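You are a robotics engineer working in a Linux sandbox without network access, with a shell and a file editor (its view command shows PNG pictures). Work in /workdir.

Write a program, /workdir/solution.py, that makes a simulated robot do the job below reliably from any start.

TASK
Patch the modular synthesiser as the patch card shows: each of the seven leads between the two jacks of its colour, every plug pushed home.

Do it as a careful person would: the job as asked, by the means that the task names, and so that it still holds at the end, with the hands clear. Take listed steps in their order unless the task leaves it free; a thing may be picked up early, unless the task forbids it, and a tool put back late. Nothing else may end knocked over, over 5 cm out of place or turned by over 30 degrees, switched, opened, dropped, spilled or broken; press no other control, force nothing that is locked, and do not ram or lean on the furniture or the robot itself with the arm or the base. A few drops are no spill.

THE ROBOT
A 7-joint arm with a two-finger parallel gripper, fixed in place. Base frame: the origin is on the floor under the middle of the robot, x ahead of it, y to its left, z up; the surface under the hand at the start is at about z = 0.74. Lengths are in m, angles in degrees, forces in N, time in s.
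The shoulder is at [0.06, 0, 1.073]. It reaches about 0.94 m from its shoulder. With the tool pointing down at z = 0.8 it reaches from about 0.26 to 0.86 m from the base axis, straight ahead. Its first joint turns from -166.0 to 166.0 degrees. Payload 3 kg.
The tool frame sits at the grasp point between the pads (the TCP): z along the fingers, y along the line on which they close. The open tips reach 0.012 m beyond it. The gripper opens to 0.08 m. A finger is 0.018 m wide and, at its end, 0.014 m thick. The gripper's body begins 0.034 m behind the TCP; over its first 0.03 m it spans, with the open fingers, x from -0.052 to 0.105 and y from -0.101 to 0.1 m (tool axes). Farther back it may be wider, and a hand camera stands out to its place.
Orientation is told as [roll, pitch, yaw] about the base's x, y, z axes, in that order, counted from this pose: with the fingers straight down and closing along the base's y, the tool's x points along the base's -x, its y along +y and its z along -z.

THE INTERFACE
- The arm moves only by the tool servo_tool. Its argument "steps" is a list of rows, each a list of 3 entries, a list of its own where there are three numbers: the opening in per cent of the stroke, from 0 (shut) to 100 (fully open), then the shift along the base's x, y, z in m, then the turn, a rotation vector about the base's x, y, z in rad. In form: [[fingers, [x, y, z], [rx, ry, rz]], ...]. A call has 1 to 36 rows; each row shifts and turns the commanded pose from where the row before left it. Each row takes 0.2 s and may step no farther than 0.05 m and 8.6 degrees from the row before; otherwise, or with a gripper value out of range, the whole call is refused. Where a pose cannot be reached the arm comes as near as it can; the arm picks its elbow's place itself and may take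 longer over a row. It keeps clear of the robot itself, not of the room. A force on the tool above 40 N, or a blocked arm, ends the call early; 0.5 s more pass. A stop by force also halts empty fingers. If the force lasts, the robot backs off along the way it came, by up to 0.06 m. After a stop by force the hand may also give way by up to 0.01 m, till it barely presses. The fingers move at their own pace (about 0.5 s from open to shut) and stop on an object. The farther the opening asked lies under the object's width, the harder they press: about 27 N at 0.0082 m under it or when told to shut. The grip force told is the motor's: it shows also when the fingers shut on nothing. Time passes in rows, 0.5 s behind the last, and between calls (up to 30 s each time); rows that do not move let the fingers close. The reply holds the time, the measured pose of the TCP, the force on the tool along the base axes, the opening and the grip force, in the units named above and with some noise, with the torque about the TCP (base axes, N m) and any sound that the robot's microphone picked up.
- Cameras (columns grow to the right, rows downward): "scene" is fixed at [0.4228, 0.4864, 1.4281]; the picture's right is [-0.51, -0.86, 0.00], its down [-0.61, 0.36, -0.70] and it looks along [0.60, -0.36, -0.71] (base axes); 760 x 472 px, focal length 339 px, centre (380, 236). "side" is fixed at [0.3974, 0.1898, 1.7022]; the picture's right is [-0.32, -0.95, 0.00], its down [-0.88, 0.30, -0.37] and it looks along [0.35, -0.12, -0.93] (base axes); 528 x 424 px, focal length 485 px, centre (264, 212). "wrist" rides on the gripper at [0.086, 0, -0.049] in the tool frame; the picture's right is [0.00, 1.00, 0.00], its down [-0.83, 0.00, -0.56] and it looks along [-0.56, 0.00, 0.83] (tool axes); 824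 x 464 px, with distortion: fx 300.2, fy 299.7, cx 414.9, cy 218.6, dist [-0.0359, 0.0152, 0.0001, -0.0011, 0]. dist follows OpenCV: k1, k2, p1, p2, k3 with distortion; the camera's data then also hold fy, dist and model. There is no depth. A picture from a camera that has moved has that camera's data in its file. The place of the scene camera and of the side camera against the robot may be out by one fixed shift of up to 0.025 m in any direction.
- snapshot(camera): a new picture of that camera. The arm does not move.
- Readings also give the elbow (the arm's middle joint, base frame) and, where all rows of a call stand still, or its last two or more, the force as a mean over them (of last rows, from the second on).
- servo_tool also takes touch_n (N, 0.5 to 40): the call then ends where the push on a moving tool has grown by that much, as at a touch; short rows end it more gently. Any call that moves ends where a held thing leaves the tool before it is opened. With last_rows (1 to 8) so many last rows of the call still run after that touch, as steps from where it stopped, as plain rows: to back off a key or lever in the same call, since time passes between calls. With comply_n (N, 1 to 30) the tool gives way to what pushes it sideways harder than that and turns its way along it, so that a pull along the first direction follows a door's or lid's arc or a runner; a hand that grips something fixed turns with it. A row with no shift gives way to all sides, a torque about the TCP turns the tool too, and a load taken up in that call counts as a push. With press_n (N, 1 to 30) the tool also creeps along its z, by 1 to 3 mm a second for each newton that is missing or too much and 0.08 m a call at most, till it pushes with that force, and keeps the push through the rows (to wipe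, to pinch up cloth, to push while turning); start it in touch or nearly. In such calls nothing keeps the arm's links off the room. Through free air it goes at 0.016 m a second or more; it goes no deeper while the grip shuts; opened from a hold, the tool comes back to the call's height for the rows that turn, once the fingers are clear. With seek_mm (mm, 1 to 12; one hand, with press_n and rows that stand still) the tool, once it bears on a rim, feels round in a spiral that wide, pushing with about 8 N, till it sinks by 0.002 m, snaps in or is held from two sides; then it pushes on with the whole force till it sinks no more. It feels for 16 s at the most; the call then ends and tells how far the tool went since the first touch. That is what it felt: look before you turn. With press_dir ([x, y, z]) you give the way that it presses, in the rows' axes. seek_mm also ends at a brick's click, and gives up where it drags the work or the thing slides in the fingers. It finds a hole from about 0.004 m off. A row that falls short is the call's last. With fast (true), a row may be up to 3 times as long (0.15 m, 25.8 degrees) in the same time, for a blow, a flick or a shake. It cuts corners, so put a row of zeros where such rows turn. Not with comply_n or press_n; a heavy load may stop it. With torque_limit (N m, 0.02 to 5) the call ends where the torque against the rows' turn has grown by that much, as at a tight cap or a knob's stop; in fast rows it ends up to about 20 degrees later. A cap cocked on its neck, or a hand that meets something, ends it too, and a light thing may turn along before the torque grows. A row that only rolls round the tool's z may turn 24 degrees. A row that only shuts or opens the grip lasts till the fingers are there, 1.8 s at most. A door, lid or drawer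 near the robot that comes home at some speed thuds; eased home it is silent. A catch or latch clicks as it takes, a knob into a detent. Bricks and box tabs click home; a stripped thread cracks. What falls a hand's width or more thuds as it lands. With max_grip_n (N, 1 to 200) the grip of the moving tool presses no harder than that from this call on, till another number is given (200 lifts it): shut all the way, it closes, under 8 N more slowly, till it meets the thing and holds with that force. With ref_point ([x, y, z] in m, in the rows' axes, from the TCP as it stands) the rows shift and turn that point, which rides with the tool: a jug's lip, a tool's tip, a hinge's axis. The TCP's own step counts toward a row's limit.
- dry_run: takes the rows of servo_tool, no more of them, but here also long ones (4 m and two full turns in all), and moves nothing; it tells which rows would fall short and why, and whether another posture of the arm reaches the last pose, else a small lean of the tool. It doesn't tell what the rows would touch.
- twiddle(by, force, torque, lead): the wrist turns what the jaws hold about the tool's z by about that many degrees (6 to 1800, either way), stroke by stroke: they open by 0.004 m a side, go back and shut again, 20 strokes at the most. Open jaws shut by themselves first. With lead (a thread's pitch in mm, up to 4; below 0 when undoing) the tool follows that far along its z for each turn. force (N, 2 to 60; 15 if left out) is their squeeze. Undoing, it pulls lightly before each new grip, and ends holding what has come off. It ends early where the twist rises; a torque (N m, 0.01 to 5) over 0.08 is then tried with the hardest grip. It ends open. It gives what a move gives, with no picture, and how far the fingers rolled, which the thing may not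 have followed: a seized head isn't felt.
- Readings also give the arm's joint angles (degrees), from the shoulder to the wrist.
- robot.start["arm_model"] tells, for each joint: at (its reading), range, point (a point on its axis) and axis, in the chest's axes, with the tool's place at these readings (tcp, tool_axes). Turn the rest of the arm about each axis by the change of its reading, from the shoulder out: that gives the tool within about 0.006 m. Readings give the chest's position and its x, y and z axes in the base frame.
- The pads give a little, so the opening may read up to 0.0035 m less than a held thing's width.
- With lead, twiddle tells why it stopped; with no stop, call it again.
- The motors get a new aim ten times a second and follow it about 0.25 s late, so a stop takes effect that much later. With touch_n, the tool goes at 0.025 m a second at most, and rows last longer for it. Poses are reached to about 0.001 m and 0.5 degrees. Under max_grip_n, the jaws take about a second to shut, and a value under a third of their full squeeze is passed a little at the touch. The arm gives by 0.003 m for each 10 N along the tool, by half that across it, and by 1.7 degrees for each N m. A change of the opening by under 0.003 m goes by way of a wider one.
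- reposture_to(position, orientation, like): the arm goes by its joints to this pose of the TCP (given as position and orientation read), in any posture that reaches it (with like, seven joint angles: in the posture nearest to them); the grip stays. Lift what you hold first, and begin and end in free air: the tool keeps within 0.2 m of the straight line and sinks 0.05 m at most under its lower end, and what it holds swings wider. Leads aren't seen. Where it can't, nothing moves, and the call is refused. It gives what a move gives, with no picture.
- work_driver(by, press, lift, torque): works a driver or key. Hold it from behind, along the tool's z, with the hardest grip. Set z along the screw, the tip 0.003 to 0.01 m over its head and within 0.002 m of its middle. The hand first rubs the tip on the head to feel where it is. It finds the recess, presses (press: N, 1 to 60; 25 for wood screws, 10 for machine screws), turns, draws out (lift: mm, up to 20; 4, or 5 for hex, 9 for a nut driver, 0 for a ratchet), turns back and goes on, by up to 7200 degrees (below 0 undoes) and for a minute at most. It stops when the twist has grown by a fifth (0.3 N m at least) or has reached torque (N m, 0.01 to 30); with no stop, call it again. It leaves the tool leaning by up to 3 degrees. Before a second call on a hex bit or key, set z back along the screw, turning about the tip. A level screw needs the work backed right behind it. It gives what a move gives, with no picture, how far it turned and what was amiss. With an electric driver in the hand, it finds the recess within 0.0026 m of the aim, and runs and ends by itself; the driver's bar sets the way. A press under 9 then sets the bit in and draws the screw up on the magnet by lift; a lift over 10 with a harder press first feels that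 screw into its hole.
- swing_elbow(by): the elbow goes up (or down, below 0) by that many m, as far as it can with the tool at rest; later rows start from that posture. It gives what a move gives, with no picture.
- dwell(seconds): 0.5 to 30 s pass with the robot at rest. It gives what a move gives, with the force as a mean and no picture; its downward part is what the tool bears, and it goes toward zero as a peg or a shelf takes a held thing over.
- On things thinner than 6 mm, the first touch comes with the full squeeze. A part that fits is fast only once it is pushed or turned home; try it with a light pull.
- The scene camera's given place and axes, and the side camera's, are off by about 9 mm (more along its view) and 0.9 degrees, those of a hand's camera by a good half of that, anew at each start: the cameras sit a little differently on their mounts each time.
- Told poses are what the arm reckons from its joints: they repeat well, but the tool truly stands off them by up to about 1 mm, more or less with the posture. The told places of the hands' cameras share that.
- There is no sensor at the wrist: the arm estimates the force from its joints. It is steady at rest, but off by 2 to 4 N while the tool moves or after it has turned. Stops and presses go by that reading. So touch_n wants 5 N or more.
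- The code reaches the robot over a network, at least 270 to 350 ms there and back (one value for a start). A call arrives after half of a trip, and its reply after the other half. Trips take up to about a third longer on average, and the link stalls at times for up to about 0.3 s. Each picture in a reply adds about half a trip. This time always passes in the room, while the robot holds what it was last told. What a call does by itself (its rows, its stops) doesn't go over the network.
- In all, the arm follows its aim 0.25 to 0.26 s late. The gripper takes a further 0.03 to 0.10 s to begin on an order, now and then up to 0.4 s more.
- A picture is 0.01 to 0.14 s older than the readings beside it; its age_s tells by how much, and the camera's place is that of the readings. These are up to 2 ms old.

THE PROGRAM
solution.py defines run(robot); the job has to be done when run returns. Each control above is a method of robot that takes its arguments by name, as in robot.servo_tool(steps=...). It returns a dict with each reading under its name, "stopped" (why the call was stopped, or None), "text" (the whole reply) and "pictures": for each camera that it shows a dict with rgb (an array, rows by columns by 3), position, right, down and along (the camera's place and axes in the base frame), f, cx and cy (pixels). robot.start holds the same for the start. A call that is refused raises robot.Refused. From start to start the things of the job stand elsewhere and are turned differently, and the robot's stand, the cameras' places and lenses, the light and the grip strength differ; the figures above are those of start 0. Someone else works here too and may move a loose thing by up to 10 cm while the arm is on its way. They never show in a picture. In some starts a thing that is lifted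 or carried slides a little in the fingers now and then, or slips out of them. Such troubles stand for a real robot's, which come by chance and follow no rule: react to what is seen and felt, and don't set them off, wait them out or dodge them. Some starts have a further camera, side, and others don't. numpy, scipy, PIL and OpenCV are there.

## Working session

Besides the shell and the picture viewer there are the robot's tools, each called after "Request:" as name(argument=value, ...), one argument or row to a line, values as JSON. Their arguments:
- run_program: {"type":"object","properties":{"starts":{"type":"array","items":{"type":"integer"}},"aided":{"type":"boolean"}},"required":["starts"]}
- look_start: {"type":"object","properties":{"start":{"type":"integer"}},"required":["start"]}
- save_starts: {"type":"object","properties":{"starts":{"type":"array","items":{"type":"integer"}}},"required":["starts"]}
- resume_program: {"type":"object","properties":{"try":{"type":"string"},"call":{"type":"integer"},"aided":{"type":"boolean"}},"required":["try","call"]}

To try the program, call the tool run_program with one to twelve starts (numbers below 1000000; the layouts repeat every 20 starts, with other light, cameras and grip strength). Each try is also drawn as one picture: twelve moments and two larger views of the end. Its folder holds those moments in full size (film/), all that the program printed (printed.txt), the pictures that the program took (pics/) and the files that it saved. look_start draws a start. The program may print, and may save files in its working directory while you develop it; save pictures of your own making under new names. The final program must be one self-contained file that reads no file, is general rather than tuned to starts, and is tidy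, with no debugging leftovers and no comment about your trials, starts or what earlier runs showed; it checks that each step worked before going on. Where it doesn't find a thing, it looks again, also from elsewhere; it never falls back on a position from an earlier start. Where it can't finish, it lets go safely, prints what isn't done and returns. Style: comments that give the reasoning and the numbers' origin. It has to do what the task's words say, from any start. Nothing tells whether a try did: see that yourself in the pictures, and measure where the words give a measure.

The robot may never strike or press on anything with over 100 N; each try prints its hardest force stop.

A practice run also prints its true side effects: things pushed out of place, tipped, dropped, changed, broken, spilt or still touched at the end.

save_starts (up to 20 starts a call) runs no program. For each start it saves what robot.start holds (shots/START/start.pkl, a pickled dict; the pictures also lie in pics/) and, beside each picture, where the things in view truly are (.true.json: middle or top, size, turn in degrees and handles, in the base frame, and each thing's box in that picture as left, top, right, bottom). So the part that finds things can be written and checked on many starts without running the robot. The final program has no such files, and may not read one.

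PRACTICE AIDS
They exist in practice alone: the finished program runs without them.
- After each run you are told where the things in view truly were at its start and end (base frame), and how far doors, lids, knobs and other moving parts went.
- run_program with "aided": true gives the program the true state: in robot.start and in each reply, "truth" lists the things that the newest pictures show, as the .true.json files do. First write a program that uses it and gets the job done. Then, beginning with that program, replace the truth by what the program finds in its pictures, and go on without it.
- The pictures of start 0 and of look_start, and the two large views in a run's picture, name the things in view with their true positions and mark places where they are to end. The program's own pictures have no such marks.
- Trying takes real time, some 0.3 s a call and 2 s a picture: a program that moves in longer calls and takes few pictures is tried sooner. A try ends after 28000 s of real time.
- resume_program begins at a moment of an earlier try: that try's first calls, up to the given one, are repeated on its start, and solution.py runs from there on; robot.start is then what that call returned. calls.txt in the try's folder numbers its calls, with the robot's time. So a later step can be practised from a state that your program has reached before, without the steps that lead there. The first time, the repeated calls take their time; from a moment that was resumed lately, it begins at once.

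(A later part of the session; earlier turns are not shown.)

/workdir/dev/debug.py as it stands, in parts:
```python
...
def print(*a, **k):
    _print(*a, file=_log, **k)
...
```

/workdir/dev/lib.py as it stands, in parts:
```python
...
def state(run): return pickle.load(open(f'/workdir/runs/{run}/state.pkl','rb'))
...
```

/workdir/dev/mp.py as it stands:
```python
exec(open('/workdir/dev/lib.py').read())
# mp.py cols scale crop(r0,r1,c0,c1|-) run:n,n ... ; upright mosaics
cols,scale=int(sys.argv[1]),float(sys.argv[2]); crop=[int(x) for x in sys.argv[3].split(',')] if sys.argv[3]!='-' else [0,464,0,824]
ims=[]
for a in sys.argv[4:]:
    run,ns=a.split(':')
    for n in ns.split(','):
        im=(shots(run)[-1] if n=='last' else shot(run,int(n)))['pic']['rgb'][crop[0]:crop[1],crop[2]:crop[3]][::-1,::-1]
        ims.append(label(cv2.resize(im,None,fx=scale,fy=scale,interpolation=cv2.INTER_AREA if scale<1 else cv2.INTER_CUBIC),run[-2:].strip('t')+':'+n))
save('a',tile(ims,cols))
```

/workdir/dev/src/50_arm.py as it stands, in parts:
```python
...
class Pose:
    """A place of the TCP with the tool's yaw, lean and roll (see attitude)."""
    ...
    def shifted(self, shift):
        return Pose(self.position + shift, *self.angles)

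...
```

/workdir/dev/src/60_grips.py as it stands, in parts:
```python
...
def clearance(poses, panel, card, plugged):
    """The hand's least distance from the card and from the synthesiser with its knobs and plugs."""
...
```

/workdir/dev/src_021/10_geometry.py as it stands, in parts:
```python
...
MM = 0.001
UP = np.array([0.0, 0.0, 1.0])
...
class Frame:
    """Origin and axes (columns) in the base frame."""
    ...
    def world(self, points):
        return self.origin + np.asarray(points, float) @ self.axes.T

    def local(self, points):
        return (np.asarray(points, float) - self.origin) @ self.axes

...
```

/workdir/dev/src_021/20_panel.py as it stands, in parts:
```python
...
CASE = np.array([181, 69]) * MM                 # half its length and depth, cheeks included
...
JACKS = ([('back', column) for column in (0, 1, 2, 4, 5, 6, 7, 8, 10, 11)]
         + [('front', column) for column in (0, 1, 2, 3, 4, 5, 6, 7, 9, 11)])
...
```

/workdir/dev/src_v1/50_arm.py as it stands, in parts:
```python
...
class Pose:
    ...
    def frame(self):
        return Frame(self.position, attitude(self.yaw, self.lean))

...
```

View /workdir/pics/a.png

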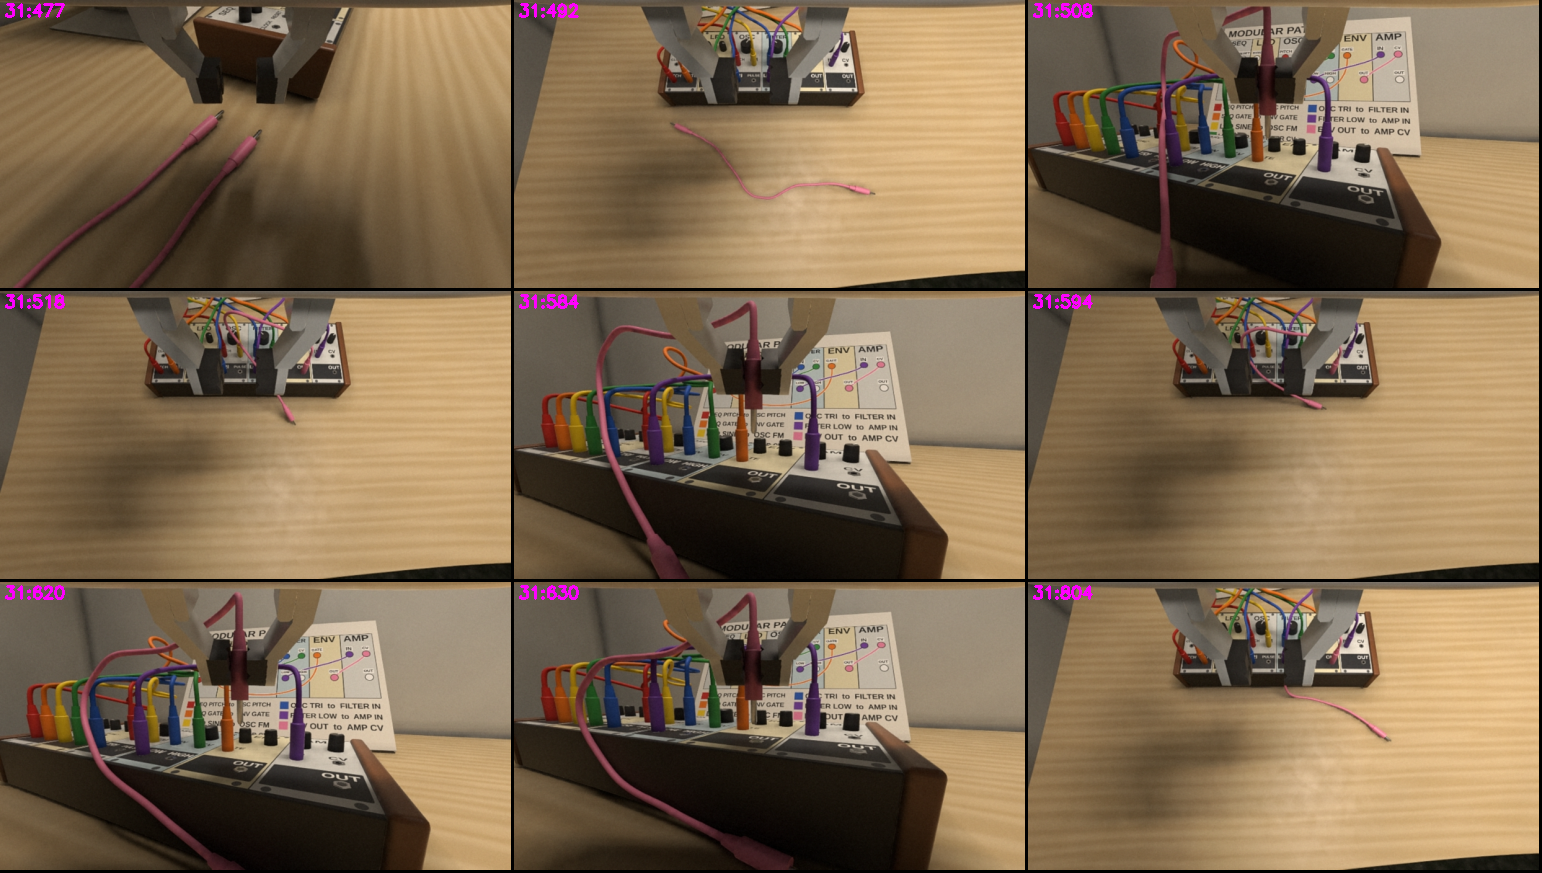

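```bash
cd /workdir; awk '/#501 /,/#518 /' runs/026_start31/log.txt | sed -e 's/ t=[0-9.]* w=[0-9]*//' -e 's/ f=\[[^]]*\]//' | cut -c1-170; ls runs/026_start31/pics | head -8; cat runs/026_start31/pics/000_scene.json
```

```text
   #501 snap wrist [177, -233, -24] t85 [-152, -115, -45] t90
held pink 18.8 10.2 6.0 from 21.3 10.2 6.0
crossing set()
lane [  71. -261.  -45.] -7
   #502 servo[11] p=[0.4141, -0.1837, 1.2406] o=[-0.1, 10.2, 70.7] g=0.0090 q=[20, -35, -30, 122, -27, 92, -76] e=[-0.04, -0.08, 1.37]  
   #503 servo[3] p=[0.3268, -0.1149, 1.2394] o=[0.4, 14.8, 50.7] g=0.0090 q=[12, -46, -16, 131, -23, 103, -52] e=[-0.1, -0.06, 1.35]  
   #504 servo[17] p=[0.5323, -0.1285, 0.9107] o=[0.0, -35.8, 50.3] g=0.0090 q=[74, -32, -99, 146, 10, 20, -88] e=[0.09, -0.2, 1.33]  
   #505 repos[0] p=[0.5325, -0.1289, 0.9105] o=[0.0, -35.9, 50.5] g=0.0090 q=[-6, 5, -16, 141, 63, 41, -124] e=[0.16, -0.03, 1.38] {'position': [0.5323, -0.1285, 0.9107],
fold [ 74. -32. -99. 146.  10.  20. -88.] [  -6.    5.  -16.  141.   63.   41. -124.]
   #506 servo[6] p=[0.5998, -0.1295, 0.8527] o=[0.0, -39.0, 17.2] g=0.0090 q=[-6, 20, -6, 130, 107, 20, -130] e=[0.24, -0.03, 1.34]  
   #507 dry_run every row is in reach
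   #508 snap wrist [97, -43, 54] t1 [77, -110, -34] t53
held pink 18.2 9.8 5.0 from 18.8 10.2 6.0
   #509 servo[2] p=[0.6005, -0.131, 0.8324] o=[0.1, -39.8, 17.3] g=0.0090 q=[-6, 23, -7, 129, 111, 22, -135] e=[0.26, -0.03, 1.33]  
   #510 servo[2] p=[0.6004, -0.1305, 0.8279] o=[0.2, -40.2, 17.3] g=0.0090 q=[-6, 24, -7, 129, 113, 23, -136] e=[0.26, -0.03, 1.33]  
   #511 servo[7] p=[0.6002, -0.131, 0.8168] o=[-0.4, -40.0, 17.7] g=0.0090 q=[-6, 25, -7, 128, 115, 23, -139] e=[0.27, -0.03, 1.32] {'touch_n': 11} 
poke 0 0 6.5 0 0
   #512 servo[8] p=[0.6003, -0.1307, 0.8097] o=[-0.6, -40.2, 17.8] g=0.0090 q=[-5, 26, -8, 128, 117, 24, -140] e=[0.27, -0.03, 1.32] {'press_n': 13, 'press_dir': [0, 0, -
push 0 snap 0.7 6 -0.1
   #513 servo[1] p=[0.6003, -0.1306, 0.8097] o=[-0.8, -40.1, 17.8] g=0.0090 q=[-5, 26, -8, 128, 117, 23, -140] e=[0.27, -0.03, 1.32]  
   #514 servo[3] p=[0.6003, -0.1307, 0.8097] o=[-0.6, -40.1, 17.8] g=0.0140 q=[-5, 26, -8, 128, 117, 24, -140] e=[0.27, -0.03, 1.32]  
   #515 servo[7] p=[0.569, -0.1385, 0.8869] o=[-0.6, -40.1, 17.8] g=0.0140 q=[-6, 12, -8, 137, 104, 21, -129] e=[0.2, -0.03, 1.37]  
===== pink 13
   #516 servo[3] p=[0.5216, -0.0784, 0.9793] o=[0.0, -34.7, 17.4] g=0.0180 q=[-3, -11, -3, 153, 67, 13, -86] e=[0.08, -0.01, 1.4]  
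   #517 repos[0] p=[0.4731, -0.0197, 0.995] o=[0.2, 20.1, -4.6] g=0.0180 q=[-10, -6, 7, 134, 1, 71, 1] e=[0.11, 0.0, 1.4] {'position': [0.4735690815512027, -0.01891562488
   #518 snap wrist [98, -43, 11] t0 [78, -111, -34] t53
000_scene.json
000_scene.png
000_side.json
000_side.png
000_wrist.json
000_wrist.png
004_wrist.json
004_wrist.png
{"position": [0.3935, -0.4855, 1.4208], "right": [0.9123, 0.4095, 0.0], "down": [0.3711, -0.8266, -0.4231], "along": [-0.1732, 0.386, -0.9061], "f": 256.3, "cx": 380.0, "cy": 236.0, "age_s": 0.088}
```

```bash
cd /workdir; cat > dev/t32.py <<'E'
import sys,re,glob,numpy as np
FR=dict(red=0,orange=1,yellow=2,green=3,blue=4,purple=6,pink=9)
rows=[]
for d in sorted(sum([glob.glob(f'/workdir/runs/{r}_start*') for r in sys.argv[1:]],[])):
    L=open(d+'/log.txt').read().split('\n'); col=None; laid=set(); grip=None; pend=None; ps=[]
    for l in L:
        if l.startswith('====='): col=l.split()[1]; grip=None
        elif 'snap wrist' in l:
            p=[tuple(map(int,m)) for m in re.findall(r'\[(-?\d+), (-?\d+), (-?\d+)\] t(\d+)',l)]
            if len(p)==2: ps=p; pcol=col
            if pend and len(p)==2 and pend[0]==col:
                u=(FR[col]-5.5)*28
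                s=[q for q in p if abs(q[0]-u)<4 and abs(q[1]+43)<4 and q[2]<15]
                if s:
                    f=[q for q in p if q not in s][0]; rows.append(pend+(f[0]-u,-43-f[1],f[3])); pend=None
        elif l.startswith('lay'): laid.add(col)
        elif l.startswith('grip') and 'ready' in l and ps and pcol==col:
            g=list(map(int,re.findall(r'-?\d+',l)[:6])); grip=(g,ps)
        elif l.startswith('lane') and grip:
            g,p=grip; p=sorted(p,key=lambda q:np.hypot(q[0]-g[0],q[1]-g[1])); dx,dy=p[1][0]-p[0][0],p[1][1]-p[0][1]
            a=np.radians(g[3]); ahead=-np.sin(a)*dx+np.cos(a)*dy; left=-np.cos(a)*dx-np.sin(a)*dy
            pend=(col,d.split('/')[-1],col in laid,g[4],round(ahead),round(left),int(l.split()[-1]))
        elif l.startswith('MISHAP'): pend=None
for laid in (False,True):
  for side in (1,-1):
    R=[r for r in rows if r[2]==laid and np.sign(r[5])==side]
    print('laid',laid,'left' if side>0 else 'right',len(R),'median v',np.median([r[8] for r in R]))
    print('   ',' '.join('%s%s/%d(%d,%d)L%d>%d,%d'%(r[0][:2],r[1].split('t')[-1],r[3],r[4],r[5],r[6],r[7],r[8]) if laid else '%s L%d>%d,%d'%(r[0][:2],r[6],r[7],r[8]) for r in sorted(R,key=lambda r:r[8])))
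E
python3 dev/t32.py 020 026
```

```text
laid False left 33 median v 128.0
    bl L7>55,-34 gr L-21>-10,37 ye L-21>-79,51 gr L-7>-79,84 gr L-7>8,85 gr L-7>-67,108 gr L-7>-71,111 re L35>47,114 ye L-7>-62,116 ye L-7>-93,118 ye L-7>-52,120 ye L-7>-89,120 ye L-7>-83,122 bl L-7>-64,125 gr L-7>-70,126 gr L35>72,127 ye L-7>-95,128 gr L-7>-30,129 re L21>6,131 ye L7>-35,132 or L-7>-40,133 pi L-7>-40,134 gr L-7>-65,135 gr L-7>-47,136 gr L-7>-60,142 gr L-7>-50,142 gr L-21>-82,143 gr L-7>-40,143 pi L-7>-105,157 gr L-7>-35,175 gr L-7>-41,187 gr L-7>-113,220 gr L-7>-100,227
laid False right 39 median v 112.0
    bl L21>52,-44 bl L-7>53,-39 bl L-7>53,-38 pi L-7>-29,42 bl L-21>-50,52 re L-7>-27,53 re L21>5,85 pi L-21>-80,86 pi L-7>-20,90 bl L-7>-34,91 re L35>45,94 ye L-7>-84,97 pi L-7>-41,98 pi L-7>-38,103 re L21>27,104 ye L-7>-85,107 gr L-7>-31,107 re L21>-14,111 re L21>38,112 ye L-7>-79,112 bl L-7>-18,116 ye L-7>-64,116 re L35>85,119 ye L-7>-76,119 bl L-7>-23,122 ye L-7>-74,123 ye L-7>-77,126 pi L-7>-52,126 bl L-21>-47,127 ye L35>105,127 ye L-7>-64,128 re L21>53,129 pi L-7>-72,130 pi L-7>-36,133 ye L7>-26,136 pi L-21>-130,140 ye L7>21,153 pi L-7>-36,153 pi L-7>-39,175
laid True left 13 median v 107.0
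    ye34/45(349,40)L-7>-89,41 pi30/45(341,20)L-7>-26,51 re26/45(352,24)L7>-83,65 pi0/45(295,145)L-7>-79,66 re36/45(170,200)L7>-59,72 re27/45(-39,152)L35>57,102 bl27/45(-46,63)L-7>-29,107 bl31/45(331,22)L-7>-53,116 re38/45(334,115)L-35>-132,142 gr26/45(355,42)L-7>-59,153 bl38/45(345,51)L-7>-40,160 bl35/45(349,25)L-7>-46,161 bl34/45(346,32)L-7>-76,176
laid True right 19 median v 84.0
    re35/45(339,-53)L7>-15,50 bl32/45(348,-12)L-7>-18,53 pi33/45(282,-171)L-7>-1,53 bl23/45(346,-10)L-7>-21,54 ye37/45(347,-48)L-7>-11,58 bl37/45(262,-107)L-7>-17,60 pi31/45(350,-28)L-7>-20,68 re34/45(347,-36)L21>-7,68 bl26/45(346,-49)L-7>-36,71 re0/45(339,-24)L35>13,84 re1/45(348,-17)L35>28,96 re23/45(352,-33)L35>18,97 re30/45(320,-21)L7>19,121 pi19/45(244,-10)L-7>-45,125 pi27/45(327,-126)L-7>-50,127 pi32/45(350,-22)L-7>-47,132 pi5/45(345,-53)L-7>-36,133 re8/45(350,-30)L-35>-148,139 bl33/45(346,-39)L-7>-39,143
```

```bash
cd /workdir; f() { sed -e 's/ t=[0-9.]* w=[0-9]*//' -e 's/ q=\[[^]]*\] e=\[[^]]*\]//' | cut -c1-170; }; awk '/#611 /,/#637 /' runs/026_start23/log.txt | f; for s in 23 26 37; do echo == $s; grep -B22 "has slid\|no plug stands" runs/026_start$s/log.txt | grep "^held\|^poke\|^push\|^MIS\|^--\|snap w" | f | tail -22; done
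```

```text
   #611 snap wrist [-189, -142, -45] t90 [-176, -103, -45] t90
   #612 dry_run every row is in reach
   #613 servo[3] p=[0.5202, 0.2526, 0.7685] o=[-0.1, 30.0, 98.4] f=[-2.3, -2.4, -0.1] g=0.0251  
   #614 servo[7] p=[0.5215, 0.2534, 0.7558] o=[-0.1, 29.9, 98.9] f=[0.6, 0.7, 0.7] g=0.0251 {'touch_n': 14} 
   #615 servo[3] p=[0.5215, 0.2535, 0.7566] o=[-0.1, 29.9, 98.9] f=[-0.09, 1.32, 2.05] g=0.0087  
   #616 servo[3] p=[0.5219, 0.2525, 0.7757] o=[-0.1, 29.9, 98.9] f=[-0.4, -0.2, 0.3] g=0.0087  
   #617 snap wrist [-185, -136, -26] t90 [-176, -103, -45] t90
held pink 25.1 5.3 0.0 from 23.7 5.6 -9.0
crossing set()
lane [  71. -261.  -45.] -7
   #618 servo[11] p=[0.5212, 0.253, 1.2397] o=[0.3, 10.2, 99.0] f=[1.1, -0.4, 0.4] g=0.0087  
   #619 servo[8] p=[0.3545, -0.0641, 1.2392] o=[-0.1, 14.8, 58.2] f=[-0.1, 0.1, -0.4] g=0.0087  
   #620 servo[17] p=[0.5597, -0.0461, 0.9103] o=[0.0, -36.0, 58.5] f=[2.1, 1.9, 0.4] g=0.0087  
   #621 servo[6] p=[0.6295, -0.0404, 0.8574] o=[0.1, -44.8, 25.0] f=[0.7, 1.4, 0.2] g=0.0087  
   #622 dry_run every row is in reach
   #623 snap wrist [97, -39, 52] t16 [62, -226, -42] t75
held pink 26.1 7.1 5.5 from 25.1 5.3 0.0
   #624 servo[2] p=[0.6303, -0.0398, 0.841] o=[-0.3, -39.7, 25.4] f=[-0.2, 1.8, 1.2] g=0.0087  
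   #625 servo[3] p=[0.6302, -0.0394, 0.8349] o=[-0.2, -39.7, 25.4] f=[0.0, 2.4, 1.0] g=0.0087  
   #626 servo[6] p=[0.6308, -0.0402, 0.8279] o=[0.3, -39.5, 25.5] f=[1.4, -1.0, -1.0] g=0.0087 {'touch_n': 11} ["stopped in row 6: the force on the tool changed by as muc
poke 0 0 2.8 -2 0
   #627 servo[8] p=[0.6311, -0.0386, 0.8182] o=[0.2, -39.9, 25.7] f=[4.3, 0.33, 8.0] g=0.0087 {'press_n': 13, 'press_dir': [0, 0, -1]} 
push 0 - 1.6 8 1.6
   #628 servo[8] p=[0.6304, -0.0397, 0.8083] o=[0.2, -39.8, 25.6] f=[2.56, 1.01, 8.16] g=0.0087 {'press_n': 13, 'press_dir': [0, 0, -1]} 
push 2 - -8.3 9 0.5
   #629 servo[8] p=[0.6294, -0.0404, 0.8073] o=[0.2, -40.1, 25.6] f=[5.59, 3.85, 12.0] g=0.0087 {'press_n': 13, 'press_dir': [0, 0, -1]} 
push -2 - -9.3 10 -0.7
   #630 servo[8] p=[0.63, -0.0401, 0.8056] o=[0.2, -39.7, 25.5] f=[-3.34, -0.43, 12.73] g=0.0087 {'press_n': 13, 'press_dir': [0, 0, -1]} 
push 4 - -11.0 11 0.0
   #631 servo[8] p=[0.6299, -0.0402, 0.8056] o=[0.2, -39.9, 25.6] f=[3.15, 1.25, 12.7] g=0.0087 {'press_n': 13, 'press_dir': [0, 0, -1]} 
push -4 - -11.0 12 -0.1
   #632 servo[1] p=[0.6279, -0.0405, 0.8057] o=[0.3, -39.5, 25.4] f=[1.9, -2.4, 1.5] g=0.0091  
   #633 snap wrist [99, -46, 5] t90 [59, -218, -45] t90
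held pink 15.3 6.3 6.0 from 26.1 7.1 5.5
   #634 servo[3] p=[0.6273, -0.0407, 0.8046] o=[0.3, -39.5, 25.4] f=[1.45, -1.46, 0.02] g=0.0141  
   #635 servo[1] p=[0.6268, -0.0411, 0.8109] o=[-0.2, -44.8, 25.9] f=[1.2, -1.4, -3.1] g=0.0141  
   #636 servo[3] p=[0.6273, -0.0411, 0.8139] o=[-0.2, -45.0, 25.9] f=[0.79, -1.59, 2.91] g=0.0000  
MISHAP pink the fingers did not get the standing plug
   #637 servo[3] p=[0.6273, -0.0411, 0.8142] o=[-0.2, -45.0, 25.9] f=[0.53, -1.68, -2.49] g=0.0141  
== 23
push 0 - -4.1 9 1.6
push 2 - -7.1 12 1.9
push -2 - -7.4 12 -1.0
push 4 - -7.9 13 -0.0
push -4 - -7.8 12 -0.5
   #309 snap wrist [-40, -42, 11] t2 [19, -16, 9] t72
held blue 14.6 14.9 23.7 from 20.7 16.0 20.2
push regrip - -1.2
   #316 snap wrist [-41, -43, 11] t1 [14, -7, 37] t90
held blue 9.2 8.0 0.0 from 21.0 8.0 0.0
MISHAP blue the plug has slid between the pads
--
push 0 - 1.8 6 -0.3
push 2 snap -0.1 10 0.9
   #567 snap wrist 
   #570 snap wrist 
   #576 snap wrist 
held purple 13.1 10.5 1.0 from 20.6 10.3 6.0
MISHAP purple no plug stands out between the pads
== 26
   #478 snap wrist 
   #481 snap wrist 
   #487 snap wrist 
held purple 16.6 10.0 0.0 from 21.0 10.2 6.0
   #492 snap wrist 
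held purple 15.3 9.1 -3.5 from 16.6 10.0 0.0
MISHAP purple the plug has slid between the pads
--
   #580 snap wrist [98, -43, 10] t0 [94, -260, -43] t75
   #583 snap wrist [98, -43, 10] t0 [96, -258, -43] t76
   #589 snap wrist [98, -43, 10] t0 [93, -253, -26] t90
held pink 14.2 10.1 0.5 from 20.8 10.1 6.0
MISHAP pink no plug stands out between the pads
== 37
   #603 snap wrist 
held purple 18.0 11.8 6.0 from 18.4 10.3 0.5
poke 1.9 -1.1 3.1 11 0
push 0 - 10.5 13 1.3
push 2 - 10.2 14 1.7
push -2 - 10.3 14 -1.6
push 4 - 6.3 13 3.9
push -4 - 6.0 14 -2.9
   #613 snap wrist 
held purple 13.9 11.9 7.7 from 18.0 11.8 5.7
   #615 snap wrist 
held purple 12.6 11.7 7.7 from 13.9 11.9 7.7
MISHAP purple the plug has slid between the pads
```

```bash
cd /workdir; grep -l "left the tool" runs/02[0-9]_start*/log.txt; cat > dev/t33.py <<'E'
exec(open('/workdir/dev/lib.py').read())
st=state('026_start30'); P=Frame(*st['panel']); C=Frame(*st['card'])
pose=Pose([0.5098,-0.0898,0.7696],23.6,44.7); hover=Pose([0.551,-0.0711,0.7984],23.6,44.9)
seated=[j for j in JACKS if j not in [('front',5),('front',7),('front',11),('back',0),('back',1),('back',2),('back',8)]]
print(P.local(pose.position)/MM, pose.yaw-P.yaw)
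print('sparse',clearance([pose],P,C,seated)/MM, clearance([hover],P,C,seated)/MM)
old=HAND
body=[(x,y,z) for z in range(-34,-91,-4) for x in np.linspace(-1,1,9)*np.interp(-z,[34,60],[20,32]) for y in range(-100,101,4)]
HAND=np.array(body)*MM
for dz in (0,-.003,-.014): print('dense body',dz,clearance([pose.shifted(dz*UP)],P,C,seated)/MM, clearance([pose.shifted(dz*UP)],P,C,[])/MM)
corner=P.world([-CASE[0],-CASE[1],0]); print('corner in tool',pose.frame.local(corner)/MM)
E
python3 dev/t33.py; python3 dev/mp.py 2 0.8 - 026_start30:917,920,923,930
```

```text
runs/022_start11/log.txt
runs/022_start2/log.txt
runs/026_start37/log.txt
[-184.7672 -171.1774  -21.1582] 68.49845374163871
sparse 2.603176584392158 30.66256910521482
dense body 0 -2.1993294278769557 -2.1993294278769557
dense body -0.003 -2.2054077051425898 -2.2054077051425898
dense body -0.014 -2.2419251461848613 -2.2419251461848613
corner in tool [ -9.3907 -96.4954 -38.7627]
```

```bash
cd /workdir; grep -B9 -A8 "left the tool" runs/026_start37/log.txt | sed -e 's/ t=[0-9.]* w=[0-9]*//' -e 's/ q=\[[^]]*\] e=\[[^]]*\]//' | cut -c1-190
```

```text
   #213 servo[6] p=[0.6271, 0.0852, 0.7557] o=[-0.3, 30.1, 177.7] f=[0.1, 0.3, 1.7] g=0.0332 {'touch_n': 14} 
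   #214 servo[3] p=[0.627, 0.0853, 0.7557] o=[-0.3, 30.1, 177.7] f=[-0.4, 0.0, 1.43] g=0.0087  
   #215 servo[3] p=[0.6267, 0.0857, 0.7756] o=[-0.3, 30.1, 177.7] f=[0.6, 1.1, 1.3] g=0.0084  
crossing set()
draw [ -98. -263.  -45.] [180.   0.   0.]
   #216 servo[8] p=[0.5733, 0.0762, 0.9905] o=[0.0, -0.1, 175.4] f=[2.2, 0.3, 1.4] g=0.0084  
   #217 servo[21] p=[0.6084, 0.0745, 1.0849] o=[0.1, -0.1, 175.3] f=[0.9, 0.2, -1.4] g=0.0081 {'touch_n': 7} 
   #218 servo[13] p=[0.4638, 0.0853, 0.9099] o=[0.0, 0.0, 175.9] f=[0.4, 0.6, -0.7] g=0.0081  
   #219 servo[7] p=[0.4649, 0.0849, 0.7825] o=[-0.1, 0.0, 175.4] f=[-0.3, -0.3, -1.0] g=0.0000  
   #220 servo[4] p=[0.4645, 0.0848, 0.7823] o=[-0.1, 0.0, 175.4] f=[0.4, 0.4, 0.3] g=0.0000 {'touch_n': 10} ['stopped in row 1: the held thing left the tool; the commanded pose is now the me
   #221 servo[3] p=[0.4645, 0.0848, 0.7822] o=[-0.2, 0.0, 175.4] f=[0.62, 0.59, 0.19] g=0.0180  
   #222 servo[2] p=[0.4643, 0.0845, 0.8319] o=[-0.2, 0.0, 175.4] f=[0.6, -0.7, 0.6] g=0.0180  
===== yellow 3
   #223 servo[4] p=[0.4638, 0.0845, 0.9802] o=[-0.2, 0.1, 175.4] f=[1.5, -0.5, 1.1] g=0.0180  
   #224 repos[0] p=[0.5336, -0.0188, 0.9955] o=[0.2, 19.9, -4.8] f=[10.1, 6.3, 1.4] g=0.0180 {'position': [0.5335772492178319, -0.018441543956076646, 0.9949109732129214], 'orientation': [3.9
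   #225 snap wrist [-97, -43, 11] t0 [-124, -202, -45] t90
   #226 dry_run every row is in reach
grip yellow ready [-127. -202.  -45.] [45. 30.  0.] 1.6
```

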